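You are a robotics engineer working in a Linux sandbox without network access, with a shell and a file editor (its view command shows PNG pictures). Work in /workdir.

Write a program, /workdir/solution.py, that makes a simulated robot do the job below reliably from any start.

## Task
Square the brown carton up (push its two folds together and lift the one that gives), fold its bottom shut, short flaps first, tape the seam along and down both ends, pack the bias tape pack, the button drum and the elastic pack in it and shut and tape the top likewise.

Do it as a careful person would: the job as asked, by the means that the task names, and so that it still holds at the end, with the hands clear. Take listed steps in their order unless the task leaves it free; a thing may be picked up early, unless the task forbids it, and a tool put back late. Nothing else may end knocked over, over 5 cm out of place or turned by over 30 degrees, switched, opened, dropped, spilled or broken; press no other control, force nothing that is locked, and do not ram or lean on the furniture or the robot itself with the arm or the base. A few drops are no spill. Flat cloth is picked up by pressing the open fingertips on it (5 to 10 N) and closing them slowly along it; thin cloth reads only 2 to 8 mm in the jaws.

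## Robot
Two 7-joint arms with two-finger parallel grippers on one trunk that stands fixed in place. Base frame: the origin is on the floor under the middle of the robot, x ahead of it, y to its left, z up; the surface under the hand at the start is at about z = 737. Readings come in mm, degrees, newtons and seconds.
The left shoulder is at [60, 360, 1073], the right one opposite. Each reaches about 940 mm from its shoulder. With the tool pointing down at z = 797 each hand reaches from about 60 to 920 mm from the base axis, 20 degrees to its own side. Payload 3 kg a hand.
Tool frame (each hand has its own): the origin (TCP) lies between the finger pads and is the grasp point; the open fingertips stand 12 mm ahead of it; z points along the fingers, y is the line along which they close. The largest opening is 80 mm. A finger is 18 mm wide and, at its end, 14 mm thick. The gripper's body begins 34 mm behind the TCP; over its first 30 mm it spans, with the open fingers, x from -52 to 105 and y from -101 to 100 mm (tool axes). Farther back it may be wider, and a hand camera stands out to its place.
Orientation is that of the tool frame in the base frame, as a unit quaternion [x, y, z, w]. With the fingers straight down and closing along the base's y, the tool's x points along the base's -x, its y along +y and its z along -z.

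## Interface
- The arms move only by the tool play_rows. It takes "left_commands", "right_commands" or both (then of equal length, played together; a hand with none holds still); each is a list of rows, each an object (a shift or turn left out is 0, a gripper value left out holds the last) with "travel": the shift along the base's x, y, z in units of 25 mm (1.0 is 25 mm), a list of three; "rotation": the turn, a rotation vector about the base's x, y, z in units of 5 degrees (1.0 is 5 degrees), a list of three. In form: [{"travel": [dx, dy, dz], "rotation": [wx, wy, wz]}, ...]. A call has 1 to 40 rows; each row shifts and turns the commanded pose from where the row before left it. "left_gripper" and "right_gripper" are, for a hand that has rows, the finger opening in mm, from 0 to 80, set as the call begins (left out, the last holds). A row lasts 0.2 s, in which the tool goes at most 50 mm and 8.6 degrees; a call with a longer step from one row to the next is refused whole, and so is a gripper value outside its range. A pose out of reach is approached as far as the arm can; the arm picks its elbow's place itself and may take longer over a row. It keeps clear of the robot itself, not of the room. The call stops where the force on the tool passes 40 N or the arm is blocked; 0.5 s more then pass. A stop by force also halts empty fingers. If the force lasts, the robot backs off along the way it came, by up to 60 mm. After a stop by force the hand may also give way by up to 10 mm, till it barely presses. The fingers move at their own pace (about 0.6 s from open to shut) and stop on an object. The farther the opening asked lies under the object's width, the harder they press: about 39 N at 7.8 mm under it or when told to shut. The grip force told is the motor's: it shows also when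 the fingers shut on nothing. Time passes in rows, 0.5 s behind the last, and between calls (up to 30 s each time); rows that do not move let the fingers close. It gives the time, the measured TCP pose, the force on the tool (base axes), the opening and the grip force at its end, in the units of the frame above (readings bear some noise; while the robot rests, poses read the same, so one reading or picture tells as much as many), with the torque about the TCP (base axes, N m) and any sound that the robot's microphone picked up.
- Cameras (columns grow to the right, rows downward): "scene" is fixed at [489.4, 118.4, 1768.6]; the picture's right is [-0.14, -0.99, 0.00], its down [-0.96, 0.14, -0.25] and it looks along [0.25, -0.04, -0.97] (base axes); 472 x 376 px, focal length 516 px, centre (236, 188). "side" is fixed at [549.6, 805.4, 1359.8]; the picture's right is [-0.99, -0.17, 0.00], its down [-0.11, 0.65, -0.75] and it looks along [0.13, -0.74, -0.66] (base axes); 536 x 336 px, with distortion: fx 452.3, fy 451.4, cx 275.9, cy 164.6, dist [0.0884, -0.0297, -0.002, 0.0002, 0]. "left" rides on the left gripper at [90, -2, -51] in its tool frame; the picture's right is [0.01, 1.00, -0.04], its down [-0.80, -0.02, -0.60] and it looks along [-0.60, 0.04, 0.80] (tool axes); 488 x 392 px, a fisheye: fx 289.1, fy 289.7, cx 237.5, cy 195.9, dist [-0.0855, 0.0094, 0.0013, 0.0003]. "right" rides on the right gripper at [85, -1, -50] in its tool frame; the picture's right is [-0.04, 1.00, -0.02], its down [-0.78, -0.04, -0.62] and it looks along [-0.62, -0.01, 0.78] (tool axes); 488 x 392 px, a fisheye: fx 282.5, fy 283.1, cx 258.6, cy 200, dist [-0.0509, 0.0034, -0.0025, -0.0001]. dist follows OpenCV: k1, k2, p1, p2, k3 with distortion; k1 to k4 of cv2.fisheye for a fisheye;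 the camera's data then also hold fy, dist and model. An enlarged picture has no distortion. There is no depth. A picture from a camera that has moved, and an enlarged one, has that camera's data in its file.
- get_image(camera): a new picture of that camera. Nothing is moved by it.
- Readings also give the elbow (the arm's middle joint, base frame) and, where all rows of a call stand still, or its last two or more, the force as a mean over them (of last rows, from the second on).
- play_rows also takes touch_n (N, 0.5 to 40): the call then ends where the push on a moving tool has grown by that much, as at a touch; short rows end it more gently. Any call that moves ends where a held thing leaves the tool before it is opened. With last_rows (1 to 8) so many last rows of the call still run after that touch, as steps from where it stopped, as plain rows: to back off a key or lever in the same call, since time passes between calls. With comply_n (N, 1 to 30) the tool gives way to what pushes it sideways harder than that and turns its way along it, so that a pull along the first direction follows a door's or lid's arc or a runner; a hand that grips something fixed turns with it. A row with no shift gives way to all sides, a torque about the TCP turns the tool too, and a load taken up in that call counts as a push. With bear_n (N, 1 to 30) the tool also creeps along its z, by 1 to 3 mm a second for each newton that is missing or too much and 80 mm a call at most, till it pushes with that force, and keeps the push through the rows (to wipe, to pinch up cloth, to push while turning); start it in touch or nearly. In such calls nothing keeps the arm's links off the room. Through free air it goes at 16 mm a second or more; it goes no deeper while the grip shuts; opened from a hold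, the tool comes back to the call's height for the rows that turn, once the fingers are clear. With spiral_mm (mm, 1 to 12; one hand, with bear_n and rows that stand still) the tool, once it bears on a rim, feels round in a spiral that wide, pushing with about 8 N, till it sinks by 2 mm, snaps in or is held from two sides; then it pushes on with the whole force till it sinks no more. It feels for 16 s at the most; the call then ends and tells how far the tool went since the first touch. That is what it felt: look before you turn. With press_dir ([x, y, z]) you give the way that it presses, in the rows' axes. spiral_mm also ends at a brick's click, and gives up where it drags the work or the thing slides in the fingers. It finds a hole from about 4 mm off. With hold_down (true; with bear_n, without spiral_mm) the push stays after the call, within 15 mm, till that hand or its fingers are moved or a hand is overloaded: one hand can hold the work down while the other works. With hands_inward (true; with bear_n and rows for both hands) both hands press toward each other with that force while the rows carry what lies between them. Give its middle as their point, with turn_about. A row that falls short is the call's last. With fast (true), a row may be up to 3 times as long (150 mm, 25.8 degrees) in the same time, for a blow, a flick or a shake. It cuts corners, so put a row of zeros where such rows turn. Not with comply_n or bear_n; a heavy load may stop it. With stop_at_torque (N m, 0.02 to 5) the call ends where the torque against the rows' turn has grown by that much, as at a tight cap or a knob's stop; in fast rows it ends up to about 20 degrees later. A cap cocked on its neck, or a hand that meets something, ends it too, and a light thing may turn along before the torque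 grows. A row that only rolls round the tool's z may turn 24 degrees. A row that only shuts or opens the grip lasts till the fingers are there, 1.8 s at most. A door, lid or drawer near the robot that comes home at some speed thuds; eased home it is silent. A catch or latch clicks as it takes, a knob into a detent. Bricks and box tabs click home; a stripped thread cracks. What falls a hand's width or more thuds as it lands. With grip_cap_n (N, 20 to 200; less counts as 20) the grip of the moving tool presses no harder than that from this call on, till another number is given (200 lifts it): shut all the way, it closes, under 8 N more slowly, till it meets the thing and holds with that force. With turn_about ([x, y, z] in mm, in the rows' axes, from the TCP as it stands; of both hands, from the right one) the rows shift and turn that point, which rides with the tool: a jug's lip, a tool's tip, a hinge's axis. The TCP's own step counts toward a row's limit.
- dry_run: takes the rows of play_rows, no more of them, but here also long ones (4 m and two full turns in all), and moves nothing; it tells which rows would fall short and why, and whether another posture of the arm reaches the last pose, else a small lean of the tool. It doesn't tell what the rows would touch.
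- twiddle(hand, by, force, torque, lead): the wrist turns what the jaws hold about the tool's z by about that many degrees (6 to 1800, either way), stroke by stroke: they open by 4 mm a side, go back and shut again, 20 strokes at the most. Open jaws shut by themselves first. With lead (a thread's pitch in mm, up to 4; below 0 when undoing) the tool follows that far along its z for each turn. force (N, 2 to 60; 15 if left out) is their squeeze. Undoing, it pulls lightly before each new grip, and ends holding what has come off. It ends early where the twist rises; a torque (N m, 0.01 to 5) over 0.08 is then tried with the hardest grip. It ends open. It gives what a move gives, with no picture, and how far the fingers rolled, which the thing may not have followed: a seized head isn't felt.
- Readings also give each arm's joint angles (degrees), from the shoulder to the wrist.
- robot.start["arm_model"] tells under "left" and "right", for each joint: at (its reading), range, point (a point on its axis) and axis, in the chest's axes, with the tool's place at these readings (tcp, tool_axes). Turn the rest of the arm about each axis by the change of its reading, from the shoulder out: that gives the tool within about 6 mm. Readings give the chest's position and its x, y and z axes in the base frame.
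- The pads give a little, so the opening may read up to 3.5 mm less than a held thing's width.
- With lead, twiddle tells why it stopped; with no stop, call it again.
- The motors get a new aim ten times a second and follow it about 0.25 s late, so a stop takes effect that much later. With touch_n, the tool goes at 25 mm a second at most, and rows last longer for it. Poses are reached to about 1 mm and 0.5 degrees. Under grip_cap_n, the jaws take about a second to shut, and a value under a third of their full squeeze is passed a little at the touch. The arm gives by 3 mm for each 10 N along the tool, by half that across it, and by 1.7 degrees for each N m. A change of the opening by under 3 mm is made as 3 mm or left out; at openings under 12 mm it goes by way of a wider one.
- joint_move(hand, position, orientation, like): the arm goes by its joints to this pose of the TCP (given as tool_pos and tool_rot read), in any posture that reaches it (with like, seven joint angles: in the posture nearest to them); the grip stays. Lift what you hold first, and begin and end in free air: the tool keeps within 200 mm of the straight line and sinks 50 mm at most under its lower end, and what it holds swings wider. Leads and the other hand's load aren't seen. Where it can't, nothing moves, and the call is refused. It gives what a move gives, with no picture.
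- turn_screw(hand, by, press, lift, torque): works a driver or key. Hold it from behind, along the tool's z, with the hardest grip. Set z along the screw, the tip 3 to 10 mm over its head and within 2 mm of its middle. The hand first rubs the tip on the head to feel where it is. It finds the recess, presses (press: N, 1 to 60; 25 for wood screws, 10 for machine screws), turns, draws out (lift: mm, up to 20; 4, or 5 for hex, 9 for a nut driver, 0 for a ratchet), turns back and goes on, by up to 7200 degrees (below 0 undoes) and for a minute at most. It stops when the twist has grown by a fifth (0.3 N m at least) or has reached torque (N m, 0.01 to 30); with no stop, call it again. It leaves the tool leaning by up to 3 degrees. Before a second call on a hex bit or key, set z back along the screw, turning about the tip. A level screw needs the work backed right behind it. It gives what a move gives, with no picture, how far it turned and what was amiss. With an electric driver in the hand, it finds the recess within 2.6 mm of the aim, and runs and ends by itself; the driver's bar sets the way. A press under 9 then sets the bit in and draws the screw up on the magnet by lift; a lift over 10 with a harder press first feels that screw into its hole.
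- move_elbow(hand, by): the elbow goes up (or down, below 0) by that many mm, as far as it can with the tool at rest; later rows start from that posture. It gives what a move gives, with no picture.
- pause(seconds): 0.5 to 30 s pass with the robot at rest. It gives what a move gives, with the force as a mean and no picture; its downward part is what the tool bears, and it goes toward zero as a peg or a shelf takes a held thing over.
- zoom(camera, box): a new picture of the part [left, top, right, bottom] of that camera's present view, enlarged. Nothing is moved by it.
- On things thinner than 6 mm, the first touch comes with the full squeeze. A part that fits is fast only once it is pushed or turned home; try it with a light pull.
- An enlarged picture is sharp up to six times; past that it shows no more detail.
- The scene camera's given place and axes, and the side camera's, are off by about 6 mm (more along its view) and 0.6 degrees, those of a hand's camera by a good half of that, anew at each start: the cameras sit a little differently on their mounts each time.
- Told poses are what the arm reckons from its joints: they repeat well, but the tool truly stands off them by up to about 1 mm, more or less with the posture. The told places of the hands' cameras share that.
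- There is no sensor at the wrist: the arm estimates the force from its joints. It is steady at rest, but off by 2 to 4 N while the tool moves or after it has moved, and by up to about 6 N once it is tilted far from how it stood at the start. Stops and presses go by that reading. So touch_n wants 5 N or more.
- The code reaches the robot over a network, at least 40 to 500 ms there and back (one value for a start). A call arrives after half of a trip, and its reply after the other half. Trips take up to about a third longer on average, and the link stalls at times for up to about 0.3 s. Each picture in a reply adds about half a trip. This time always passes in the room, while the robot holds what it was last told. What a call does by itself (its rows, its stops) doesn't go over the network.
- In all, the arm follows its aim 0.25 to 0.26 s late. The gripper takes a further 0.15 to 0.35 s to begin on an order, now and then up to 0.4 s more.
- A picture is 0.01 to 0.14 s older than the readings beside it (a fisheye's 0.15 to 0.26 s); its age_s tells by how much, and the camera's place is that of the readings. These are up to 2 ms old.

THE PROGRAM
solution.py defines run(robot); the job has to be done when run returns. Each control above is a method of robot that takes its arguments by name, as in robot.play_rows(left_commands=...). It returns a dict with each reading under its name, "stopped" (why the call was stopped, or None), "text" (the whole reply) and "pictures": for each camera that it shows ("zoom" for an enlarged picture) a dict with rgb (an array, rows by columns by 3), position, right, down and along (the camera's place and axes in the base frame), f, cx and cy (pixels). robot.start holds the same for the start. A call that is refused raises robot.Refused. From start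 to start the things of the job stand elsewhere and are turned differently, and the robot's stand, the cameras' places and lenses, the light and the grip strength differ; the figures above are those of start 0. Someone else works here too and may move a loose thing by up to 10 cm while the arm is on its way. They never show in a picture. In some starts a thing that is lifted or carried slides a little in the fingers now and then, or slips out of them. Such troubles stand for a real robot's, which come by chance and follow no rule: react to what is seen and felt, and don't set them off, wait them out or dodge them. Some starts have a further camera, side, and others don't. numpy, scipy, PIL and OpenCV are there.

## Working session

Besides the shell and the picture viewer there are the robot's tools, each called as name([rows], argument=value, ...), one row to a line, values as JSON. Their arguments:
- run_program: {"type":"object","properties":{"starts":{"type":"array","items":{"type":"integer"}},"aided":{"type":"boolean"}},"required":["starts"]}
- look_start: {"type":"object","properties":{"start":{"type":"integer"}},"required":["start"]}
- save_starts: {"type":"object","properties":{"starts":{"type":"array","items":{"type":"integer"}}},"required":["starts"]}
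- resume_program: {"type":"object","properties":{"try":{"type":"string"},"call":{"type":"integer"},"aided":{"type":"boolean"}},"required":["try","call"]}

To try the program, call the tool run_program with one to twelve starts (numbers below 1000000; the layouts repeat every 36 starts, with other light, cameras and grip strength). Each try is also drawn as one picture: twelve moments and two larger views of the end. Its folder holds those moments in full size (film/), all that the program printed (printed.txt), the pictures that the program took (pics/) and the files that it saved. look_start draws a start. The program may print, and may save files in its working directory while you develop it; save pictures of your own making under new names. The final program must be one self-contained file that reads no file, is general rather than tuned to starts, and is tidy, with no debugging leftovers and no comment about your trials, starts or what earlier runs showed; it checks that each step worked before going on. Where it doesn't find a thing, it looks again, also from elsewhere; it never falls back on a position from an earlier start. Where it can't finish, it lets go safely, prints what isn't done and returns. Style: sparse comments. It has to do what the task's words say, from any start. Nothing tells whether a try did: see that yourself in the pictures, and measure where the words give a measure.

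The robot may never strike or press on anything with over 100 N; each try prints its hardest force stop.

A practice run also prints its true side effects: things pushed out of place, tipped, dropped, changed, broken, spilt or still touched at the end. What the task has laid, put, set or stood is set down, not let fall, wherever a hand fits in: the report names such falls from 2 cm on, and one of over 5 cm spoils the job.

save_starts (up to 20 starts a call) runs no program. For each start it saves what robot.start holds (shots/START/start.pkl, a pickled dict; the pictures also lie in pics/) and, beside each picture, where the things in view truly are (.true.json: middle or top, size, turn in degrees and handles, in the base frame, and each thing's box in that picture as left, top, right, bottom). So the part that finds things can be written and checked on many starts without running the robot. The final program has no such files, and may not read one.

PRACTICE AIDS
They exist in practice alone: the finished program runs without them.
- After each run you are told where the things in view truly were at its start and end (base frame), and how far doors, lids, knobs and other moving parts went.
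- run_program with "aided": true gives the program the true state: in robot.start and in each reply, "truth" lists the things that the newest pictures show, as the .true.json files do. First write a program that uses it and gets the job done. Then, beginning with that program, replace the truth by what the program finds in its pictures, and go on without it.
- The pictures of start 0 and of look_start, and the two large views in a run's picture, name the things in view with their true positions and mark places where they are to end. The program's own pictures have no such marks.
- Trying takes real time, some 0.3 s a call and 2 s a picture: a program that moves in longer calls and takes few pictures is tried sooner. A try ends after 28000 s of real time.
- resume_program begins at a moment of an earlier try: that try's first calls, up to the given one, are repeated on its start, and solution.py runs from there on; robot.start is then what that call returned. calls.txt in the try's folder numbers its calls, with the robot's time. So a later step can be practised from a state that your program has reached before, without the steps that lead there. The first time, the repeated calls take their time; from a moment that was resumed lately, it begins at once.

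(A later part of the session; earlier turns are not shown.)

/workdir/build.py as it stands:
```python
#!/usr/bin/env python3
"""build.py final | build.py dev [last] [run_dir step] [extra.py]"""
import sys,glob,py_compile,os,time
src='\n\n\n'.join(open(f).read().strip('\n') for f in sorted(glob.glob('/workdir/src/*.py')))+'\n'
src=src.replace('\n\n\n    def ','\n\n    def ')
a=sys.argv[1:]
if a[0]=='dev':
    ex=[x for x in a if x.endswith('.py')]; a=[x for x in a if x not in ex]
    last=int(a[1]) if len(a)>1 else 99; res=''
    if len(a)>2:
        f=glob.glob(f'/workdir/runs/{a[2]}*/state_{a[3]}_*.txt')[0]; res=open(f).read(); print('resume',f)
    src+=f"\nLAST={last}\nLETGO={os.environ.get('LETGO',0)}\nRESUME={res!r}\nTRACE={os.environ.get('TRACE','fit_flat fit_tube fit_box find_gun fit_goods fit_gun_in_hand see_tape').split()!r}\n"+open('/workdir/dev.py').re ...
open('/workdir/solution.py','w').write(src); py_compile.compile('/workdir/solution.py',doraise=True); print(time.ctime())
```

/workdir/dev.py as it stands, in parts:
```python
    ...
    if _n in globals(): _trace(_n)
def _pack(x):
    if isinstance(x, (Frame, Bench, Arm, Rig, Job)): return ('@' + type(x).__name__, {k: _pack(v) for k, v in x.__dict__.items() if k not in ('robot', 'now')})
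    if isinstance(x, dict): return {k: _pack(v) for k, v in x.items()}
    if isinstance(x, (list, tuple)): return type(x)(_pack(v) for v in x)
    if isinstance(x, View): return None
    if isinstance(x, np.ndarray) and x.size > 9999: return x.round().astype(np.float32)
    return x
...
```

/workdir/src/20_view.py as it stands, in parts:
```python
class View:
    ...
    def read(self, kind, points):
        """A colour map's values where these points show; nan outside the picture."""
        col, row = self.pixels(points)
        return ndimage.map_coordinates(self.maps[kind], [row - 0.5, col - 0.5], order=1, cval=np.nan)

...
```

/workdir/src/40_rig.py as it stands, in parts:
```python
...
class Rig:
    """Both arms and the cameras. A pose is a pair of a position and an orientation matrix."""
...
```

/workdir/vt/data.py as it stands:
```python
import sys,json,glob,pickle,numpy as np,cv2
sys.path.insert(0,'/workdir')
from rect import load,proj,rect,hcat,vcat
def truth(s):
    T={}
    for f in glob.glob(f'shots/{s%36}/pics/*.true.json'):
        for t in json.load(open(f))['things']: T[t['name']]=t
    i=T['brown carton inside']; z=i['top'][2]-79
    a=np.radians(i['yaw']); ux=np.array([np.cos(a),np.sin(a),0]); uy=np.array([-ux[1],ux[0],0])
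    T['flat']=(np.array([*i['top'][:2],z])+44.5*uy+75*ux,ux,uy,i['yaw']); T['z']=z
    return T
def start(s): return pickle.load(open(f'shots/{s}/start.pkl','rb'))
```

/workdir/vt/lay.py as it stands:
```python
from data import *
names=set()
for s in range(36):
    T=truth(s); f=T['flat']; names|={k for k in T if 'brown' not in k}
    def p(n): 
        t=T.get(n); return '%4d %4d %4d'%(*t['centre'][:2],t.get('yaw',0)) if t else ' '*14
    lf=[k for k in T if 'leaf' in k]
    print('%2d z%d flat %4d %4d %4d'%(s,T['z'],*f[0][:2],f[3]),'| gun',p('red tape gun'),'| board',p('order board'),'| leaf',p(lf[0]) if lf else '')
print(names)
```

```bash
cd /workdir && cat src/55_fold* src/60_tape* src/65_pack* src/90_run*; cat lg.sh mv.sh mont.py; ls NOTES* notes* 2>/dev/null
```

```text
    def flap(self, side, along, angle, radius, off=0):
        """A point off the outer face of a flap that is turned inward by this angle, and that face's normal."""
        box = self.box
        out = {'left': -box.u, 'right': box.u, 'near': -box.v, 'far': box.v}[side]
        crease = box(0, along, 0) + 112 * out if side in HANDS else box(along, 0, 4) + 77 * out
        normal = out * cos(angle) + Z * sin(angle)
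        return crease + (Z * cos(angle) - out * sin(angle)) * radius + normal * (2 + off), normal

    def raised(self, pose, height=300):
        return vec(*pose[0][:2], max(pose[0][2], self.table + height)), pose[1]

    def pinch(self, hand):
        if not 1.5 < self.rig.grip(hand, 0, grip_cap_n=200) < 7:
            self.rig.grip(hand, 40)
            raise Failed('the fingers missed the flap')

    def fold_short_flaps(self, far_angle):
        """Fold both short flaps at once, and tip the far long flap over them so that they stay down."""
        rig, box = self.rig, self.box
        level, steep = aim(box.u * cos(12) - Z * sin(12), Z), aim(-Z, -box.v)

        def push(angle, off=0):
            return (touching(*self.flap('left', -38, angle, np.interp(angle, (45, 60, 90), (56, 46, 36)), off), level),
                    touching(*self.flap('right', -38, angle, 56, off), steep))

        def end(angle, along=-93):
            point, normal = self.flap('far', along, angle, 58, -2)
            return point, rot(normal, 10) @ aim(box.u, np.cross(box.u, normal))

        self.travel([self.raised(pose, 320) for pose in push(0, 90)])
        rig.both(push(0, 40), push(0, 12), opening=0, step=25)
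        rig.both(*map(push, range(15, 91, 15)), (push(90, -1)[0], (box(45, -38, 19), steep)), step=8)
        rig.grip('right', 80)
        rig.move('right', (box(0, -38, 22), steep), (box(0, -38, 12.5), steep), step=8)
        if rig.force('right')[2] > 20:
            raise Failed('the short flaps do not go down')
        rig.move('left', (box(-100, -38, 30), level), (box(-170, -38, 45), level), step=15)
        rig.move('left', end(far_angle, -160), opening=64)
        rig.move('left', end(far_angle), step=12)
        self.pinch('left')
        rig.move('left', *map(end, np.linspace(far_angle, 68, 10)[1:]), turn=6)
        rig.move('right', (box(0, -38, 125), steep), step=20)
        self.take_near_flap()
        rig.move('left', end(55), end(40), turn=6)
        rig.grip('left', 50)
        rig.move('left', end(40, -160), step=15)
        rig.move('left', self.raised(end(0, -260)))

    def take_near_flap(self):
        turn = aim(-Z, self.box.u)
        self.rig.move('right', (self.box(45, -77, 120), turn), opening=44)
        self.rig.move('right', (self.box(45, -77, 66), turn), step=10)
        self.pinch('right')

    def tow(self, goal):
        """Slide the carton to another place by the flap that the right hand holds."""
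        start, end = self.box.state, goal.at(self.box.origin[2]).state
        end[2] = start[2] + wrap(end[2] - start[2])
        frames = [Frame(*s) for s in np.linspace(start, end, 9)[1:]]
        self.rig.move('right', *((f(45, -77, 66), aim(-Z, f.u)) for f in frames), turn=6.5)
        if self.rig.width('right') < 1.5:
            raise Slipped('the flap slipped from the fingers')
        self.box = frames[-1]

    def fold_long_flaps(self):
        """Turn the carton lengthwise and shut it; the right hand stays on the seam."""
        self.tow(self.tape_at)
        rig, box = self.rig, self.box
        aslant = unit(box.u - box.v)

        def far(angle, off=0):
            return touching(*self.flap('far', -35, angle, 45, off), aim(-box.v * sin(35) - Z * cos(35), -box.u))

        def near(angle, off=0):
            turn = aim(-aslant * sin(30) - Z * cos(30), aslant)
            return touching(*self.flap('near', 17, angle, 58 - angle / 9, off), turn, 80, -box.v)

        rig.swing('left', self.raised(far(0, 130)))
        rig.move('left', far(10, 45), opening=0)
        rig.move('left', *map(far, (10, 30, 50, 70, 90)), far(90, -7), step=8)
        rig.grip('right', 80)
        rig.move('right', near(0, 15))
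        rig.move('right', *map(near, range(0, 81, 20)), near(90, -9), step=8)
        if rig.pose('right')[0][2] > near(90, 6)[0][2]:
            raise Failed('the long flaps do not lie flat')
        rig.nudge('left', 40 * (box.v + Z), step=15)

    def turn_over(self):
        """Tip the carton over twice between both hands, end over end."""
        self.see_box(self.box, self.box.yaw)
        rig, foot = self.rig, self.box.at(self.table)

        def clamp(u, w, roll, gap=-6, pitch=0):
            turns = [rot(foot.u, s * pitch) @ aim(-s * foot.v, rot(foot.v, roll) @ Z) for s in (1, -1)]
            return [touching(foot(u, s * (79 + gap), w), s * foot.v, turn, 50) for s, turn in zip((1, -1), turns)]

        self.travel(clamp(-45, 300, -35, 110))
        rig.both(clamp(-45, 210, -35, 25), clamp(-45, 135, -35, 18), opening=50, step=30)
        self.squeeze(clamp(-45, 135, -35))
        rig.both(clamp(-45, 222, -35), clamp(25, 222, 55), clamp(25, 172, 55), step=18)
        rig.both(clamp(25, 158, 55), step=3)
        rig.both(clamp(25, 159, 55, 20), step=8)
        rig.both(clamp(-20, 159, -17, 20), clamp(-20, 159, -90, 20))
        self.squeeze(clamp(-20, 159, -90))
        rig.both(clamp(-20, 198, -90), clamp(45, 198, 0), clamp(45, 150, 0), clamp(45, 104, 0, pitch=6), step=18)
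        rig.both(clamp(45, 87, 0, pitch=6), step=3)
        rig.both(clamp(45, 89, 0, 15, 6), step=8)
        rig.both(clamp(45, 200, 0, 30, 6), clamp(0, 300, 0, 110, 6))
        self.see_box(foot.at(self.table + RIM_UPRIGHT), foot.yaw)

    def open_wide(self):
        """Bend the far flap outward to let the hand's camera by, and turn the carton crosswise for packing."""
        rig, box = self.rig, self.box

        def inside(angle, off=0, radius=58):
            point, normal = self.flap('far', -25, -angle, radius, -4 - off)
            return touching(point, -normal, aim(-box.v * sin(10) - Z * cos(10), box.v))

        rig.move('right', self.raised((box(45, -77, 0), aim(-Z, box.u)), 260))
        self.take_near_flap()
        rig.move('left', inside(0, 10, 150), inside(0, 10, 95), opening=60)
        rig.move('left', inside(0, 10), *map(inside, (20, 45, 70, 90, 110, 130, 110, 90, 70)), inside(60, 10, 100), step=9)
        rig.move('left', self.raised((self.fold_at(-235, 0, 0), down(-90))))
        self.tow(self.fold_at)
        rig.grip('right', 40)
        self.lift_hands()
        self.see_box(self.box, 0)
    def gun_grasp(self):
        """The pose on the gun's handle, leaning where the reach or a neighbour asks for it."""
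        gun = self.gun
        cant = 7 if self.bench.room(gun.place(patch(-20, 0, 85, 105))).min() < 6 else 0
        for lean in (0, 8, 16, 24):
            pose = gun(0, 0, 33), rot(gun.u, cant) @ rot(gun.v, -lean) @ down(gun.yaw)
            if self.rig.arms['left'].posture(pose)[1] > 8:
                break
        return pose, rot(Y, -lean) @ down(0)

    def fetch_gun(self):
        rig = self.rig
        for n in range(6):
            pose, _ = self.gun_grasp()
            rig.move('left', self.raised(rig.aims['left'], 160), shifted(pose, Z * 130), opening=56)
            found = find_gun([rig.look('left')], self.table)
            if found is None:
                rig.move('left', (self.within_reach('left', self.gun(-150, 60 * (-1)**n, 360)), down(0)))
                self.gun = find_gun([rig.look('left')], self.table) or find_gun([rig.look('scene')], self.table) or self.gun
                continue
            moved, self.gun = norm(found.origin - self.gun.origin), found
            if moved > 20:
                continue
            pose, turn = self.gun_grasp()
            rig.move('left', shifted(pose, Z * 45), step=25)
            if rig.move('left', pose, step=5, touch_n=12):
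                continue
            if 17 < rig.grip('left', 0, grip_cap_n=200) < 27:
                self.hold = vec(0, 0, 33), turn
                rig.nudge('left', Z * 150, step=20)
                return
            rig.grip('left', 56)
        raise Failed('the tape gun could not be picked up')

    def return_gun(self):
        rig, (pose, _) = self.rig, self.gun_grasp()
        rig.move('left', shifted(pose, Z * 150), step=35)
        rig.move('left', shifted(pose, Z * 25), step=20)
        rig.move('left', shifted(pose, -Z * 4), step=3, touch_n=9)
        rig.grip('left', 56)
        self.hold = None
        rig.nudge('left', Z * 130, step=25)

    def roller(self, u, w, steep, v=0):
        """The left hand's pose that puts the gun's roller at this place, with the gun pointing down so steeply."""
        ahead = -self.box.u * cos(steep) - Z * sin(steep)
        gun = np.column_stack([ahead, np.cross(self.box.v, ahead), self.box.v])
        return self.box(u, v, w) + gun @ (self.hold[0] - GUN_ROLLER), gun @ self.hold[1]

    def tape(self):
        rig = self.rig
        rig.move('left', self.raised(shifted(rig.aims['left'], self.box.v * 120), 280))
        rig.swing('left', (self.box.at(self.table)(0, 215, 240), down(self.box.yaw - 90)))
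        self.box = fit_box([rig.look('left')], self.box, self.table)[0] or self.box
        box = self.box
        aside = box.at(self.table)(90, 300, 350), down(box.yaw)
        rig.move('left', aside)
        self.fetch_gun()

        def roll(*places, **options):
            rig.move('left', *(self.roller(*p) for p in places), **options)

        rig.move('left', aside, step=25)
        roll((-160, 26, 60, 120), (-150, -14, 85), (-142, -50, 85), step=20)
        rig.heard = ''
        roll((-120, -50, 85), step=5, still=2)
        roll((-120, 3, 85), (-119, 12, 85), (-114, 18, 90), (-100, 18, 95), (-95, 14, 100), (-50, 13, 100), step=6)
        beside = touching(box(30, -56, 6), Z, aim(box.v * sin(35) - Z * cos(35), -box.v))
        rig.nudge('right', Z * 25, step=15)
        rig.move('right', shifted(beside, Z * 18))
        rig.move('right', shifted(beside, -Z * 9), step=5)
        roll((40, 13, 95), (80, 13, 90), (108, 14, 80), (108, 14, 60), (110, 15, 40), (120, 17, 40), step=8, turn=5)
        roll((131, 14, 38), (133, 0, 38), (130, -8, 38), (122, -10, 38), (122, -50, 38), step=6, still=2)
        roll((145, -58, 45), (185, -58, 65), (230, -58, 85), step=8, turn=5)
        print('heard', rig.heard.count('rip'), rig.heard.count('snap'))
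        rig.nudge('right', Z * 30, step=15)
        rig.move('right', self.raised(shifted(rig.aims['right'], -box.v * 150)))
        roll((180, 60, 85, 100), (20, 100, 80, 170), step=35)
        rig.move('left', aside, step=35)
        self.return_gun()
        self.lift_hands()
    def see_goods(self, name, views, near=None):
        spot = spot_goods(views, name, self.table, near)
        found = None if spot is None else fit_goods(views[-1:], name, spot)
        if found:
            self.goods[name] = found
        return found

    def goods_grasp(self, name):
        """The best pose that the right arm can take on one of the goods, its opening and its lean."""
        (foot, size), shape = self.goods[name], GOODS[name][1]
        length, width, height = np.ptp(shape, axis=0) * size
        others = np.vstack([f.place(patch(*np.sort(GOODS[n][1], 0)[[0, -1], :2].T.ravel()) * (k if len(GOODS[n][1]) == 8 else 0.85))
                            for n, (f, k) in self.goods.items() if n != name] + [-1000 * X])
        opening, away = min(width + 20, 80), unit((foot.origin - self.tape_at.origin) * Y)
        yaws = [(a + b, b) for a in (0, 180) for b in (0, -12, 12, -24, 24)] if length > width + 5 else [(a, 0) for a in range(0, 360, 15)]
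        choices = []
        for (yaw, twist), lean, cant in itertools.product(yaws, (PACK_LEAN, 20, 33), (0, -8, 8)):
            at = Frame(*foot.origin[:2], foot.yaw + yaw, foot.origin[2])
            point = foot(cos(yaw - twist) * (length - width) * 0.72 * (twist == 0), 0, height + 1 - lean / 8)
            turn = rot(at.u, cant) @ aim(at.u * sin(lean) - Z * cos(lean), at.u)
            near = abs((others - point) @ at.axes)
            tight = np.clip(np.minimum(20 - near[:, 0], opening / 2 + 20 - near[:, 1]), 0, 15).max()
            low = abs(at.v @ away) * (8 - cant * np.sign(at.v @ away))
            cost = 8 * tight + 3 * low + abs(cant) + 2 * abs(twist) + 8 * (lean - PACK_LEAN) - 6 * at.u[0]
            choices.append((cost, (point, turn), min(opening + abs(twist) / 2, 80), lean))
        for _, pose, opening, lean in sorted(choices, key=lambda c: c[0]):
            if self.rig.arms['right'].posture(pose)[1] > 9:
                return pose, opening, lean
        raise Failed(f'the {name} is out of reach')

    def veer(self, pose, **options):
        """Take the right hand, pointing down, to a pose the way round that its wrist allows."""
        (a, start), (b, end) = self.rig.aims['right'], pose
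        first, last = (70 + wrap(np.degrees(np.arctan2(-r[1, 0], -r[0, 0])) - 70) for r in (start, end))
        halfway = [((a + b) / 2, down((first + last) / 2))] if abs(last - first) > 120 else []
        self.rig.move('right', *halfway, pose, **options)

    def pick(self, name):
        """Grip one of the goods and lift it; gives the hand's lean and where the hand is on it."""
        rig = self.rig
        for _ in range(4):
            before = self.goods[name][0].origin
            pose, opening, _ = self.goods_grasp(name)
            self.veer(self.raised(pose, 240), opening=opening)
            rig.move('right', shifted(pose, Z * 105))
            if not self.see_goods(name, [rig.look('right')], before):
                raise Failed(f'the {name} is no longer there')
            fine, opening, lean = self.goods_grasp(name)
            if norm(self.goods[name][0].origin - before) < 20:
                break
        self.veer(shifted(fine, Z * 90), opening=opening)
        rig.move('right', shifted(fine, Z * 32), step=20, still=1)
        if rig.move('right', fine, step=4, touch_n=9) and rig.pose('right')[0][2] > fine[0][2] + 4:
            raise Failed(f'the hand met something above the {name}')
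        (foot, size), at = self.goods[name], rig.pose('right')[0]
        if abs(rig.grip('right', 0, grip_cap_n=20) + 1.5 - np.ptp(GOODS[name][1][:, 1]) * size) > 8:
            rig.grip('right', opening)
            raise Failed(f'the fingers missed the {name}')
        rig.move('right', self.raised(rig.aims['right'], 250), step=25)
        return lean, norm((at - foot.origin)[:2]), at[2] - foot.origin[2]

    def set_down(self, pose, above):
        """Lower what the right hand holds from this far above a pose until it stands, and let go."""
        rig = self.rig
        self.veer(self.raised(pose, 250), step=35)
        if rig.width('right') < 15:
            raise Slipped('the hand is empty')
        rig.move('right', shifted(pose, Z * above), step=25, still=1)
        rig.move('right', shifted(pose, -Z * 3), step=5, touch_n=8)
        if rig.pose('right')[0][2] > pose[0][2] + 17:
            raise Failed('the hand met something on its way down')
        rig.grip('right', rig.width('right') + 14)
        rig.move('right', self.raised(rig.aims['right'], 230), step=20)

    def pack(self, name):
        rig = self.rig
        self.veer((vec(430, -250, self.table + 350), down(25)))
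        views = [rig.look('right')]
        self.goods = {}
        for other in list(GOODS)[list(GOODS).index(name):]:
            self.see_goods(other, views)
        lean, ahead, height = self.pick(name)
        v, floor = PLACES[name]
        box = self.box.at(self.table)
        self.set_down((box(0, max(v + ahead, -6), floor + height), aim(box.v * sin(lean) - Z * cos(lean), box.v)), 185 - floor)
        self.see_box(self.box, 0)
def run(robot):
    job = Job(robot)
    steps = job.steps()
    for i, (_, step) in enumerate(steps):
        try:
            step()
        except (Failed, robot.Refused) as trouble:
            print(f'Stopped: {trouble}. Not done: ' + '; '.join(name for name, _ in steps[i:]))
            job.let_go()
            return
    print('The carton is packed and taped.')
#!/bin/bash
# lg.sh [run-prefix] : logs of the last batch
p=${1:-$(ls runs | tail -1 | cut -c1-3)}
for d in runs/$p*; do echo "## $d"; grep -v "${X:-^$}" $d/log.txt | grep "${G:-.}" | cut -c1-${W:-190} | tail -${N:-60}; done; date
#!/bin/bash
# mv.sh run from to [fields]
awk -v a=$2 -v b=$3 '$1>=a && $1<=b' runs/$1*/moves.txt | grep -v get_image | cut -d'#' -f${4:-1} | sed -E 's/-0([] ,])/0\1/g; s/ [BT]\[([01?] ?){4}\]//g; s/ B\[(90 ?|\? ?){4}\]//g' | cut -c1-${W:-200}
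import sys
from PIL import Image, ImageDraw
import os
def mont(files,out='m.png',cols=3,scale=1.0):
    ims=[Image.open(f).convert('RGB') for f in files]
    w=int(max(i.width for i in ims)*scale); h=int(max(i.height for i in ims)*scale)
    cols=min(cols,len(ims))
    rows=(len(ims)+cols-1)//cols
    W=Image.new('RGB',(w*cols,h*rows))
    d=ImageDraw.Draw(W)
    for k,(i,f) in enumerate(zip(ims,files)):
        i=i.resize((int(i.width*scale),int(i.height*scale)),Image.LANCZOS)
        W.paste(i,((k%cols)*w,(k//cols)*h))
        d.rectangle([(k%cols)*w,(k//cols)*h,(k%cols)*w+110,(k//cols)*h+12],fill=(0,0,0))
        d.text(((k%cols)*w+2,(k//cols)*h),os.path.basename(f),fill=(255,255,0))
    W.save(out)
if __name__=='__main__':
    a=sys.argv[1:]
    mont(a[2:],cols=int(a[0]),scale=float(a[1]))
```

```bash
cd /workdir && ./build.py dev && ls exp runs | tr '\n' ' ' && python3 vt/lay.py | head -40
```

```text
Mon Jan  4 10:26:32 2027
exp: e1.py e10.py e11.py e12.py e13.py e14.py e15.py e16.py e17.py e18.py e19.py e2.py e20.py e21.py e22.py e23.py e24.py e25.py e3.py e4.py e5.py e6.py e7.py e8.py e9.py s1.py  runs: 002_start0 004_start0 005_start0 006_start0 007_start0 008_start0 009_start0 010_start0 011_start0 012_start0 013_start0 014_start0 015_start0 016_start0 017_start0 018_start0 019_start0 020_start0 021_start0 022_start0 023_start0 024_start0 025_start0 026_start0 027_start0 028_start0 029_start0 030_start0 031_start0 032_start0 033_start0 034_start36 034_start37 034_start38 034_start39 034_start40 034_start41 034_start42 034_start43 034_start44 034_start45 034_start46 034_start47 035_start37 035_start38 035_start41  0 z737 flat  672  195  -92 | gun                | board  725 -175  -99 | leaf 
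 1 z746 flat  602   68  -97 | gun  578  400   20 | board  614 -286  -92 | leaf 
 2 z730 flat  598  209 -178 | gun                | board  679 -182  -90 | leaf 
 3 z742 flat  682  210 -105 | gun                | board  714 -169  -86 | leaf 
 4 z735 flat  574  153  -94 | gun  703  429    3 | board  527 -178  177 | leaf 
 5 z740 flat  685  149  -74 | gun  767  497   25 | board  777 -176  -89 | leaf 
 6 z748 flat  640  131  -95 | gun                | board  650 -166 -100 | leaf 
 7 z736 flat  695  169 -105 | gun                | board  747 -138 -112 | leaf 
 8 z735 flat  523  270 -173 | gun  593  606  -13 | board  609  -53  -71 | leaf 
 9 z744 flat  636  102  -82 | gun  606  396   11 | board  635 -209 -167 | leaf  918  193  -89
10 z739 flat  585   39 -102 | gun  738  436  -22 | board  566 -271  -91 | leaf 
11 z744 flat  677  223  -94 | gun                | board  832  -79   95 | leaf 
12 z731 flat  647   35 -114 | gun  772  321    8 | board                | leaf 
13 z744 flat  586  147 -147 | gun                | board  748 -200   17 | leaf 
14 z741 flat  504  115 -135 | gun  619  475    0 | board  636 -179   83 | leaf  914  172  -97
15 z746 flat  559  273  -96 | gun                | board  663  -59 -170 | leaf 
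16 z733 flat  622  243 -128 | gun                | board  678 -106   82 | leaf 
17 z744 flat  528  243  151 | gun                | board  536  -91  168 | leaf 
18 z744 flat  532  123 -166 | gun  697  437   -7 | board  611 -231  -95 | leaf 
19 z741 flat  627  164 -118 | gun  686  508    2 | board  667 -172  -85 | leaf 
20 z742 flat  655  283  -91 | gun                | board                | leaf 
21 z746 flat  672  184  -84 | gun                | board  642 -113  103 | leaf 
22 z742 flat  677  160  -86 | gun  651  482    8 | board  735 -190   89 | leaf 
23 z740 flat  687   61  -91 | gun  769  409   -6 | board  755 -229 -100 | leaf 
24 z742 flat  601  262 -118 | gun                | board  727 -110   74 | leaf 
25 z731 flat  536  -13 -176 | gun  655  319    0 | board  563 -326 -105 | leaf 
26 z739 flat  631  210  148 | gun                | board  778 -189  -91 | leaf 
27 z730 flat  657  192 -168 | gun                | board  723 -213  -93 | leaf 
28 z733 flat  587  237 -179 | gun                | board  673 -158 -152 | leaf 
29 z741 flat  558  207 -135 | gun                | board  678 -104 -107 | leaf 
30 z745 flat  679  125 -103 | gun  803  425   -3 | board  678 -231  -85 | leaf 
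31 z749 flat  666  194 -158 | gun                | board  718 -119 -135 | leaf 
32 z740 flat  705  194  -70 | gun  684  489   10 | board  684 -179   84 | leaf 
33 z748 flat  653   37  -99 | gun                | board  640 -252 -101 | leaf 
34 z748 flat  647  157 -105 | gun                | board  673 -150   91 | leaf 
35 z747 flat  522  149 -130 | gun  650  494   16 | board  629 -143 -161 | leaf 
{'flat', 'order board', 'small yellow t-shirt', 'z', 'bias tape pack', 'button drum', 'dark willow basket', 'carton leaflet', 'elastic pack', 'red tape gun'}
```

View /workdir/start0/pics/000_scene.png

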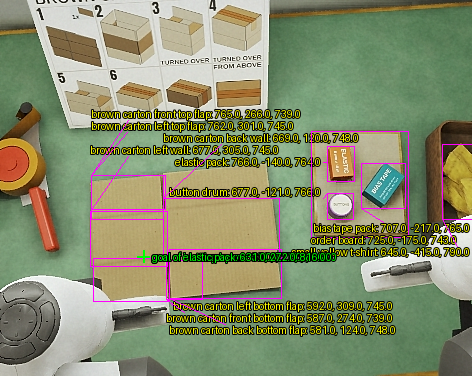

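run_program(starts=[37], aided=true)

```text
start 37: the program ran to its end; ended at 168 s after 93 calls; force stops 2, the hardest at 63 N; side effects: post carton left bottom is still touched; picture: runs/036_start37/film.png
truly, at the start (base frame, mm): brown carton middle [611.0, 144.0, 749.0], turned -97.0 degrees; bias tape pack middle [610.0, -323.0, 774.0], turned -122.0 degrees; brown carton inside top [567.0, 149.0, 825.0], turned -97.0 degrees; button drum middle [553.0, -251.0, 775.0], turned 112.0 degrees; elastic pack middle [667.0, -256.0, 773.0], turned 54.0 degrees; red tape gun middle [578.0, 400.0, 776.0], turned 20.0 degrees; brown carton left wall middle [615.0, 178.0, 755.0], turned to 2.0 degrees (shut 90.0, open 0.0); brown carton left bottom flap middle [531.0, 188.0, 755.0], turned to 0.0 degrees (shut 90.0, open 0.0); brown carton left top flap middle [700.0, 169.0, 755.0], turned to 0.0 degrees (shut 90.0, open 0.0); brown carton front bottom flap middle [523.0, 154.0, 749.0], turned to 0.0 degrees (shut 90.0, open 0.0); brown carton front top flap middle [700.0, 133.0, 749.0], turned to 0.0 degrees (shut 90.0, open 0.0); order board middle [614.0, -286.0, 753.0], turned -92.0 degrees; brown carton back wall middle [594.0, -5.0, 758.0], turned to 178.0 degrees (shut 90.0, open 0.0); brown carton back bottom flap middle [506.0, 5.0, 758.0], turned to 0.0 degrees (shut 90.0, open 0.0); carton leaflet middle [874.0, 40.0, 880.0], turned -100.0 degrees; small yellow t-shirt middle [473.0, -529.0, 797.0], its own corners (two of the hem, then the upper outer ends) [[484.0, -608.0, 767.0], [470.0, -536.0, 767.0], [568.0, -473.0, 767.0], [401.0, -590.0, 767.0]], the middle of its top edge [490.0, -444.0, 771.0], 20% lying open
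truly, at the end (base frame, mm): brown carton middle [394.0, 43.0, 874.0], turned -90.0 degrees; bias tape pack middle [610.0, -323.0, 774.0], turned -122.0 degrees; brown carton inside top [471.0, 44.0, 918.0], turned -90.0 degrees; button drum middle [553.0, -251.0, 775.0], turned 112.0 degrees; elastic pack middle [667.0, -256.0, 773.0], turned 54.0 degrees; brown carton front bottom flap middle [394.0, 44.0, 963.0], turned to 0.1 degrees (shut 90.0, open 0.0); brown carton left bottom flap middle [470.0, 142.0, 957.0], turned to 14.0 degrees (shut 90.0, open 0.0); brown carton left wall middle [470.0, 151.0, 873.0], turned to 86.1 degrees (shut 90.0, open 0.0); brown carton back bottom flap middle [548.0, 35.0, 963.0], turned to -0.2 degrees (shut 90.0, open 0.0); brown carton right bottom flap middle [473.0, -46.0, 948.0], turned to 44.1 degrees (shut 90.0, open 0.0); brown carton back wall middle [548.0, 35.0, 874.0], turned to 93.9 degrees (shut 90.0, open 0.0); brown carton left top flap middle [470.0, 150.0, 789.0], turned to 0.0 degrees (shut 90.0, open 0.0); brown carton right wall middle [472.0, -73.0, 874.0], turned to 86.1 degrees (shut 90.0, open 0.0); brown carton front top flap middle [394.0, 43.0, 785.0], turned to -0.8 degrees (shut 90.0, open 0.0); brown carton back top flap middle [547.0, 34.0, 785.0], turned to 1.4 degrees (shut 90.0, open 0.0); red tape gun middle [578.0, 400.0, 776.0], turned 20.0 degrees
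truly, parts that move: brown carton left wall turns from 90 (shut) to 0 (open) degrees: 2 at the start, 2 to 133.3 on the way, 86.1 at the end; brown carton left bottom flap turns from 90 (shut) to 0 (open) degrees: 0 at the start, 0 to 55 on the way, 14 at the end; brown carton left top flap turns from 90 (shut) to 0 (open) degrees: 0 at the start, 0 to 0 on the way, 0 at the end; brown carton front bottom flap turns from 90 (shut) to 0 (open) degrees: 0 at the start, 0 to 0.1 on the way, 0.1 at the end; brown carton front top flap turns from 90 (shut) to 0 (open) degrees: 0 at the start, -1.1 to 1.5 on the way, -0.8 at the end; brown carton back wall turns from 90 (shut) to 0 (open) degrees: 178 at the start, 46.7 to 178 on the way, 93.9 at the end; brown carton back bottom flap turns from 90 (shut) to 0 (open) degrees: 0 at the start, -0.2 to 0 on the way, -0.2 at the end; brown carton right wall turns from 90 (shut) to 0 (open) degrees: 2 at the start, 2 to 133.3 on the way, 86.1 at the end
```

```bash
cd /workdir && ./lg.sh 036; ./mv.sh 036 80 95
```

```text
## runs/036_start37
[10 8s]    fit_flat (605.1,69.5,83.9,746.9) ~ W? B[? ? ? ?] T[? ? ? ?] flat 602,70,749 y-97 t0
[10 8s]    find_gun (546.5,370.8,20.8,746.9) ~ tape 578,400,776 y20 t0 | tape 610,-323,774 y-122 t0 | button 553,-251,775 y112 t0 | elastic 667,-256,773 y54 t0
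[10 8s]    fit_flat (604.6,68.4,263.8,746.9) ~ W? B[? ? ? ?] T[? ? ? ?] flat 602,70,749 y-97 t0
[10 8s]    fit_flat (623.0,70.6,263.1,746.9) ~ W? B[? ? ? ?] T[? ? ? ?] flat 602,70,749 y-97 t0
[10 8s] done 0 find the carton and the tape gun W? B[? ? ? ?] T[? ? ? ?] flat 602,70,749 y-97 t0 (380.0,-45.0,-96.0,746.9) (470.0,70.0,-90.0,746.9) (530.0,50.0,10.0,746.9)
[14 13s]    fit_flat (604.3,69.2,262.9,746.9) ~ W2 B[0 -0 0 0] T[0 -0 0 0] flat 602,70,749 y-97 t0
[24 31s]    fit_flat (385.8,-42.3,264.4,747.5) ~ W2 B[0 0 0 -0] T[0 -0 0 0] flat 383,-43,749 y-95 t0
[24 31s] done 1 slide the carton into reach W2 B[0 0 0 -0] T[0 -0 0 0] flat 383,-43,749 y-95 t0 
[32 49s] >> open_tube stopped in row 4 (left hand): the force on the tool passed its limit at 63 N 
[32 49s] Squaring stopped: stopped in row 4 (left hand): the force on the tool passed its limit at 63 N (the readings are from after the stop); the commanded pose is now the measured one
[38 56s]    fit_tube (385.4,-42.0,264.0,747.2) 11.84 ~ W11 B[-0 -0 0 0] T[0 -0 ? 0] flat 385,-42,749 y-95 t0
[56 95s] >> open_tube stopped in row 4 (right hand): the held thing left the tool
[71 120s]    fit_tube (384.5,-28.7,265.7,747.0) 72.94 ~ W73 B[0 -0 0 0] T[0 -0 ? 0] flat 386,-30,749 y-96 t0
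[71 120s] done 2 square the carton up W73 B[0 -0 0 0] T[0 -0 ? 0] flat 386,-30,749 y-96 t0 
[84 148s]    fit_box (467.2,70.2,-90.9,920.0) 3.91 ~ W88 B[0 -0 0 0] T[0 -0 ? ?] box 468,71,873 y-90 t90
[84 148s] done 3 stand it upside down W88 B[0 -0 0 0] T[0 -0 ? ?] box 468,71,873 y-90 t90 
[90 167s] >> fold_short_flaps stopped in row 8 (right hand): the force on the tool passed its limit at 40 N 
[90 167s] FAILED 4 fold the short bottom flaps Failed('stopped in row 8 (right hand): the force on the tool passed its limit at 40 N (the readings are from after the stop); the commanded pos
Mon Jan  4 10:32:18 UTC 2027
80 watch L 470,305,1047 F-1,0,-1 w40 R 513,-155,1066 F1,2,2 w40 W88 box 468,71,873 y-90 t90  
81 watch L 470,305,1047 F0,-1,-1 w40 R 470,-165,1047 F1,-1,-1 w40 W88 box 468,71,873 y-90 t90  
85 fold_short_flaps L 432,288,1067 F0,-1,0 w40 R 470,-165,1047 F2,-1,-1 w40 W88 T[0 0 2 ?] box 468,71,873 y-90 t90  
86 fold_short_flaps L 432,288,1067 F-1,0,-1 w40 R 426,-146,1067 F1,-1,-1 w40 W88 T[0 0 2 ?] box 468,71,873 y-90 t90  
87 fold_short_flaps L 432,210,970 F0,0,-1 w0 R 426,-69,988 F1,-1,0 w0 W88 T[0 0 2 0] box 468,71,873 y-90 t90  
88 fold_short_flaps L 432,157,939 F-2,0,19 w0 R 428,26,939 F2,0,-1 w0 W88 B[55 47 0 0] box 468,42,873 y-90 t90  
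89 fold_short_flaps L 431,157,932 F-1,0,-1 w0 R 429,27,946 F2,0,12 w76 W88 B[38 39 0 0] box 470,26,873 y-89 t90  
90 fold_short_flaps L 433,166,932 F-2,1,0 w0 R 433,72,953 F0,-2,2 w79 W86 B[15 44 0 0] T[0 0 -1 2] box 472,40,874 y-90 t90 stopped in row 8 (right hand): the force on the tool passed its limit at 40 N
```

View /workdir/runs/036_start37/film.png

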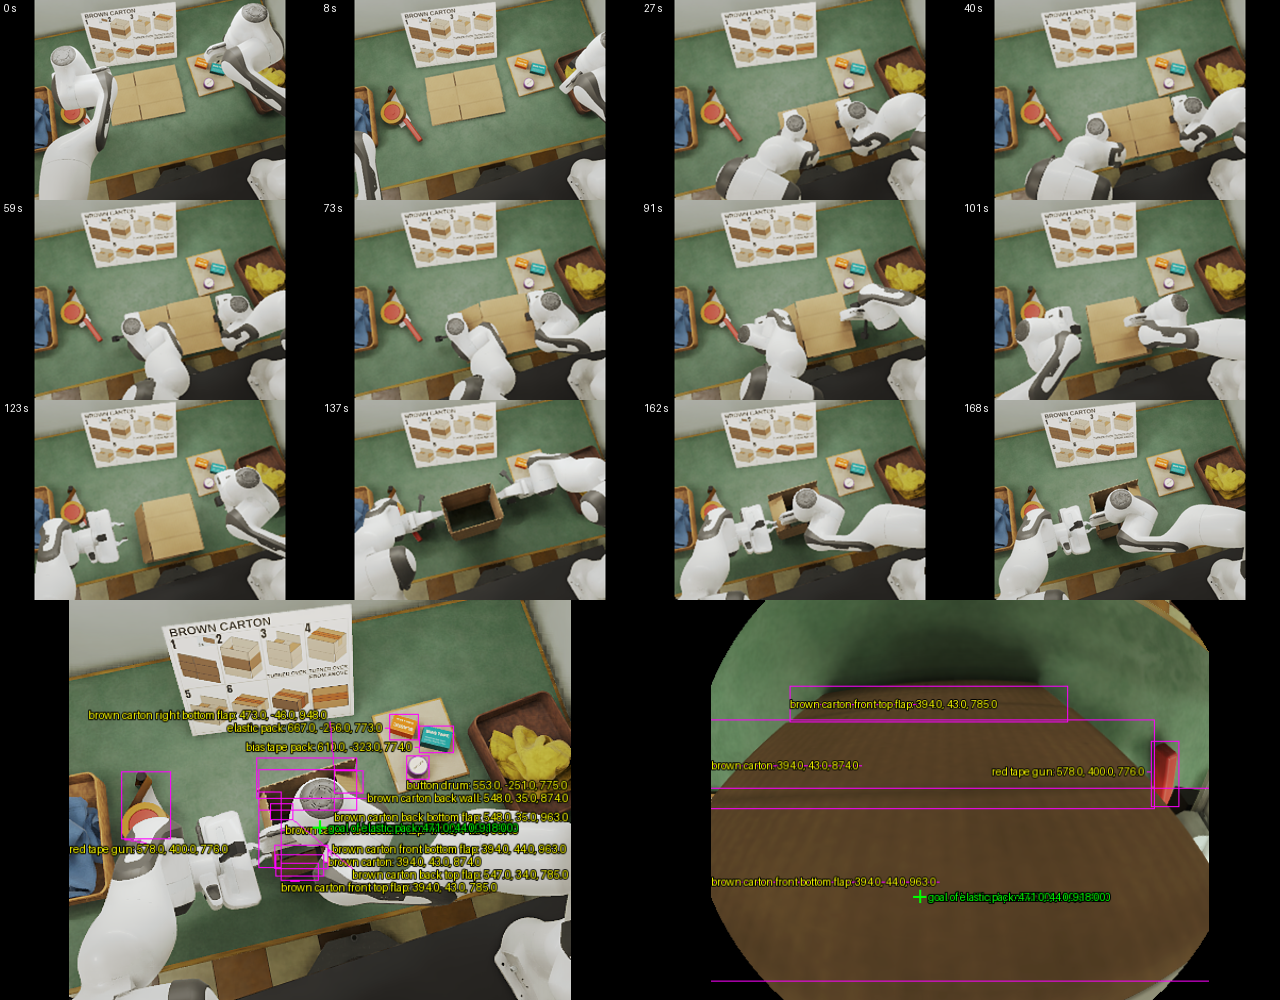

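```bash
cd /workdir && ./mv.sh 036 25 62 1,2; grep -l "short" exp/*.py; ls -t exp | head -5
```

```text
25 open_tube L 407,164,778 F-1,0,1 w40 R 366,-249,778 F0,1,1 w40 W2 flat 383,-43,749 y-95 t0  # 34,17,-4,154,7,9,-71 16,12,2,167,-9,2,-58 
26 feel L 407,164,760 F-1,-1,2 w40 R 366,-249,778 F0,1,0 w40 W2 flat 383,-43,749 y-95 t0 stopped in row 12 (left hand): touch # 33,21,-2,153,7,6,-71 16,12,2,167,-9,2,-58 
27 open_tube L 406,164,760 F-1,0,2 w40 R 367,-249,761 F1,0,-1 w40 W2 flat 383,-43,749 y-95 t0  # 33,20,-2,154,7,6,-71 18,16,-1,166,-9,-1,-58 
28 open_tube L 405,150,760 F3,20,6 w40 R 366,-234,764 F0,-22,-2 w40 W3 flat 384,-42,749 y-95 t0  # 36,21,-3,152,7,7,-69 21,15,-1,165,-9,1,-56 
29 open_tube L 404,152,760 F3,22,5 w40 R 367,-227,806 F-2,-21,5 w40 W19 flat 384,-41,749 y-95 t0  # 36,21,-3,152,7,7,-69 16,5,6,166,-4,9,-58 
30 open_tube L 405,154,760 F2,11,4 w40 R 368,-224,806 F-1,-14,3 w40 W19 flat 384,-39,749 y-95 t0  # 35,21,-3,153,7,7,-69 16,5,6,166,-4,9,-58 
31 open_tube L 404,152,760 F1,4,0 w40 R 372,-194,864 F0,-5,2 w40 W45 flat 386,-42,749 y-95 t0  # 35,21,-2,153,7,7,-69 18,-7,10,165,3,22,-59 
32 open_tube L 405,156,762 F-1,2,1 w40 R 371,-194,864 F1,-6,-1 w40 W44 flat 386,-40,752 y-95 t0 stopped in row 4 (left hand): the force on the tool passed its limit at 63 N  # -14,27,38,155,17,-2,-91 
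33 square L 404,156,762 F0,1,-1 w40 R 364,-263,873 F2,0,-1 w40 W11 flat 385,-42,749 y-95 t0  # -14,27,38,155,17,-2,-91 14,-14,4,171,3,24,-69 
34 lift_hands L 405,156,1008 F0,1,-1 w40 R 365,-262,1007 F2,-1,0 w40 W11 flat 385,-42,749 y-95 t0  # -29,-37,53,151,53,62,-107 15,-38,3,164,2,54,-68 
35 watch L 392,248,1028 F-1,0,0 w40 R 393,-213,1028 F0,0,0 w40 W11 flat 385,-42,749 y-95 t0  # -33,-49,49,154,38,68,-103 18,-30,5,155,3,55,-69 
39 open_tube L 407,163,778 F-2,0,1 w40 R 364,-250,778 F2,-1,0 w40 W11 flat 385,-42,749 y-95 t0  # -86,-32,129,148,68,26,-114 18,11,1,167,-3,1,-62 
40 feel L 407,163,759 F-1,0,0 w40 R 364,-250,778 F2,0,0 w40 W11 flat 385,-42,749 y-95 t0 stopped in row 12 (left hand): touch # -90,-35,133,146,73,26,-118 18,11,1,167,-3,1,-62 
41 open_tube L 408,165,761 F0,0,0 w40 R 364,-250,762 F2,-1,1 w40 W11 flat 385,-42,749 y-95 t0  # -89,-35,132,146,72,26,-118 19,16,0,166,-3,-2,-62 
42 open_tube L 406,150,760 F2,16,1 w40 R 365,-233,766 F-2,-16,2 w40 W12 flat 384,-43,749 y-96 t0  # -88,-36,132,146,71,26,-114 21,15,1,165,-2,0,-60 
43 open_tube L 406,147,760 F0,9,1 w40 R 367,-224,806 F1,-8,3 w40 W28 flat 383,-46,749 y-96 t0  # -87,-36,132,145,71,26,-114 21,5,3,167,0,8,-60 
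44 open_tube L 406,151,760 F-1,1,0 w40 R 367,-222,806 F2,-3,0 w40 W27 flat 384,-43,749 y-96 t0  # -88,-35,132,146,71,26,-115 22,5,2,166,-1,8,-59 
45 open_tube L 406,152,760 F0,5,-1 w40 R 369,-195,865 F0,-6,2 w40 W43 flat 383,-42,749 y-96 t0  # -88,-35,132,146,71,26,-115 23,-7,5,165,2,22,-57 
46 open_tube L 407,158,763 F0,2,-2 w40 R 370,-194,864 F0,-3,0 w40 W42 flat 384,-39,752 y-96 t1  # -106,-28,137,147,95,40,-149 24,-7,5,165,2,22,-57 
47 open_tube L 407,158,762 F-1,1,-1 w40 R 364,-254,821 F1,0,0 w40 W22 flat 384,-41,749 y-96 t0  # -105,-28,137,147,95,40,-149 19,0,1,170,1,11,-65 
48 open_tube L 407,157,762 F-1,0,0 w40 R 357,-307,901 F1,-2,1 w28 W22 flat 384,-41,749 y-96 t0  # -105,-28,137,147,95,40,-149 17,-19,-27,170,57,46,-51 
49 open_tube L 407,157,762 F-1,0,0 w40 R 365,-236,829 F-1,-1,1 w28 W22 flat 384,-41,749 y-96 t0  # -105,-28,137,147,95,40,-149 30,2,-21,164,90,44,-70 
50 open_tube L 407,157,762 F-1,0,0 w40 R 367,-215,808 F1,-1,3 w28 W21 flat 384,-40,749 y-96 t0  # -105,-28,137,147,95,40,-149 32,8,-18,161,98,45,-75 
51 open_tube L 407,157,762 F-1,0,0 w40 R 368,-203,808 F1,-1,1 w28 W21 flat 384,-40,749 y-96 t0  # -105,-28,137,147,95,40,-149 33,9,-17,160,100,44,-74 
52 open_tube L 407,158,763 F-1,1,0 w40 R 371,-181,846 F2,-2,-1 w28 W34 flat 384,-39,752 y-96 t1  # -105,-28,137,147,95,40,-149 35,0,-15,162,97,40,-65 
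53 open_tube L 407,158,763 F0,3,0 w40 R 374,-154,878 F1,-3,1 w30 W49 flat 384,-39,753 y-96 t2  # -105,-28,137,147,95,40,-149 37,-6,-12,162,95,36,-57 
54 open_tube L 407,157,768 F0,3,1 w40 R 374,-154,878 F0,-4,1 w29 W48 flat 385,-36,754 y-96 t3  # -107,-27,136,147,96,44,-153 37,-5,-12,162,95,36,-57 
55 open_tube L 407,159,769 F-1,7,1 w40 R 378,-123,895 F0,-7,3 w34 W63 flat 385,-37,752 y-96 t2  # -107,-27,136,148,96,44,-152 40,-7,-8,160,92,30,-46 
56 open_tube L 407,160,769 F-1,2,0 w40 R 381,-93,904 F0,-2,2 w29 W82 flat 385,-40,749 y-96 t0 stopped in row 4 (right hand): the held thing left the tool # -107,-27,136,148,96,44,-152 43,-6,-4,157,85,
57 open_tube L 407,160,769 F-1,2,0 w40 R 381,-92,904 F1,-4,11 w29 W82 flat 385,-40,749 y-96 t0  # -107,-27,136,148,96,44,-152 43,-6,-4,157,85,24,-34 
58 open_tube L 415,229,979 F-1,1,-1 w40 R 381,-92,904 F2,-3,10 w29 W82 flat 385,-40,749 y-96 t0  # -130,29,139,160,17,40,-97 43,-6,-4,157,85,24,-34 
59 open_tube L 415,229,979 F-1,1,0 w40 R 384,-68,906 F0,-3,11 w30 W92 flat 385,-40,749 y-96 t0  # -130,29,139,160,17,40,-97 44,-4,-1,154,77,20,-22 
60 open_tube L 415,229,979 F-1,1,0 w40 R 387,-34,904 F3,0,11 w30 W104 flat 385,-40,749 y-96 t0  # -130,29,139,160,17,40,-97 46,0,2,151,60,16,-3 
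61 open_tube L 415,229,979 F-1,1,0 w40 R 390,-3,894 F3,2,7 w29 W118 flat 385,-40,749 y-96 t0  # -130,29,139,160,17,40,-97 48,5,1,147,42,15,15 
62 open_tube L 415,229,979 F0,1,0 w40 R 393,26,872 F0,-2,1 w28 W133 flat 384,-45,749 y-96 t0  # -130,29,139,160,17,40,-97 53,11,-3,142,24,18,34 
exp/e11.py
s1.py
e25.py
e24.py
e23.py
e22.py
```

```bash
cd /workdir && wc -c exp/*.py lib.py | tr '\n' ' '; cat exp/e11.py | head -70; cat exp/e25.py | head -80
```

```text
 1487 exp/e1.py  1202 exp/e10.py  2012 exp/e11.py  1290 exp/e12.py  1279 exp/e13.py  1341 exp/e14.py  1186 exp/e15.py   970 exp/e16.py  1951 exp/e17.py  1279 exp/e18.py  1573 exp/e19.py  1942 exp/e2.py  2750 exp/e20.py  1224 exp/e21.py  2142 exp/e22.py  2837 exp/e23.py  2305 exp/e24.py   996 exp/e25.py  1577 exp/e3.py   844 exp/e4.py  1213 exp/e5.py  1504 exp/e6.py   756 exp/e7.py  1255 exp/e8.py  1217 exp/e9.py  1002 exp/s1.py 10284 lib.py 49418 total def run(robot):
    b=Bot(robot); c=V(501,121,910); u=-Y; v=X
    def B(a,bb,w): return c+u*a+v*bb+Z*w
    RL=zx(u,Z); RR=zx(-Z,-v)
    def short(s,a,r,R,off=0):
        inn=-s*u; d=Z*cs(a)+inn*sn(a); n=-inn*cs(a)+Z*sn(a)
        return touch_at(B(s*112,-38,0)+d*r+n*(2+off),n,R),R
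    def long(s,a,r,R,at,off=0,w=0):
        inn=-s*v; d=Z*cs(a)+inn*sn(a); n=-inn*cs(a)+Z*sn(a)
        return touch_at(B(at,s*77,4)+d*r+n*(2+off),n,R,w),R
    b.go(left=short(-1,0,110,RL,60),right=short(1,0,110,RR,60),lg=0,rg=0)
    b.go(left=short(-1,0,62,RL,8),right=short(1,0,56,RR,12),step=20); b.pic('side'); b.st('near')
    for a in (15,30,45,60,75,90):
        b.go(left=short(-1,a,min(56,40/sn(a)),RL),right=short(1,a,56,RR),step=8); b.st(a)
    b.go(left=short(-1,90,31,RL,-4),right=(B(45,-38,18),RR),step=8); b.st('press')
    b.mv('right',B(45,-38,20),g=80,still=4); b.st('open')
    b.mv('right',[(B(0,-38,22),RR),(B(0,-38,12),RR)],step=8); b.st('both'); b.pic('side'); b.pic('left')
    b.mv('left',[(B(-95,-38,25),RL),(B(-170,-38,40),RL)],step=15); b.st('left off')
    RF=zx(-Z*cs(65)-v*sn(65),Z)
    b.mv('left',[(B(-230,60,110),zx(-Z,-v)),(B(-200,170,100),RF),long(1,0,66,RF,-40,60)])
    b.mv('left',*long(1,0,66,RF,-40,8),step=15); b.st('far'); b.pic('side'); b.pic('left')
    for a in (15,30,45,60,75,90):
        b.mv('left',*long(1,a,np.interp(a,[0,90],[64,48]),RF,-40),step=8); b.st(a)
    b.by('left',-4*Z,step=4); b.st('press'); b.pic('side'); b.pic('left')
    b.mv('right',B(0,-30,125),step=20); b.st('right up')
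    RH=zx(-Z*cs(25)-u*sn(25),u)
    b.mv('right',[(B(80,-130,125),RH),long(-1,0,58,RH,75,12,20)],g=20); b.st('near')
    for a in (15,30,45,60,75,87):
        b.mv('right',*long(-1,a,58,RH,75,0,20),step=8); b.st(a)
    P=touch_at(B(75,0,6),Z,RH)
    b.mv('right',[(P+4*Z,RH),(P-6*Z,RH)],step=8); b.st('hold')
    b.by('left',Z*30+v*30,step=15); b.by('left',Z*100+v*30-u*150); b.st('free'); b.pic('side'); b.pic('right'); zat(b,'scene',c,160); b.st('free')
    print(b.T['red tape gun'])
def run(robot):
    b=Bot(robot); c=V(471,109,836.5); u=-Y; v=X
    def B(a,bb,w): return c+u*a+v*bb+Z*w
    def RP(t,yaw=180): return rot(Z,yaw-180)@zx(-Z*cs(t)+X*sn(t),X)
    for name,P,yaw,t,off,vv,zz in (('bias tape pack',V(712,-230,781),139,0,-20,-12,42),('button drum',V(674,-138,783),180,7,0,30,42),('elastic pack',V(764,-150,779),181,0,-15,-12,68)):
        R=RP(t,yaw); P=P-rot(Z,yaw-180)@X*off
        b.mv('right',P+Z*200,R,g=76); b.pic('right'); b.mv('right',P-Z*1,step=25); b.mv('right',g=0,still=6,grip_cap_n=20); print(b.w('right'))
        b.mv('right',[(P+Z*200,R),(B(0,vv,130),RP(t))]); b.mv('right',B(0,vv,-20),step=15,still=2); b.st('in')
        for z in np.arange(72,zz-1,-5):
            b.mv('right',B(0,vv,z-99.5),step=6,still=2); b.st('z%d'%z)
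            if b.F('right')[2]>5: break
        b.pic('left'); b.pic('right'); print(b.T[name])
        b.mv('right',g=b.w('right')+14,still=4); b.mv('right',B(0,vv,130),step=20); b.pic('right'); print(b.T[name]); b.st('out')
```

```bash
cd /workdir && python3 - <<'E'
s=open('dev.py').read()
s=s.replace("def _pack(x):","""_go = Rig.go
def _split(self, left=(), right=(), **k):
    f = sys._getframe(1)
    while f and f.f_code.co_name not in SPLIT: f = f.f_back
    n = max(len(left), len(right))
    if not f or n < 2: return _go(self, left, right, **k)
    for i in range(n):
        if _go(self, *[[p[min(i, len(p) - 1)]] if p else () for p in (left, right)], **k): return True
        k.pop('opening', None)
    return False
Rig.go = _split
def _pack(x):""")
open('dev.py','w').write(s)
s=open('build.py').read()
s=s.replace("\\nLETGO=","\\nSPLIT={os.environ.get('SPLIT','').split()!r}\\nLETGO=")
open('build.py','w').write(s)
E
SPLIT=fold_short_flaps ./build.py dev 5 036 4
```

```text
resume /workdir/runs/036_start37/state_4_84.txt
Mon Jan  4 10:33:19 2027
```

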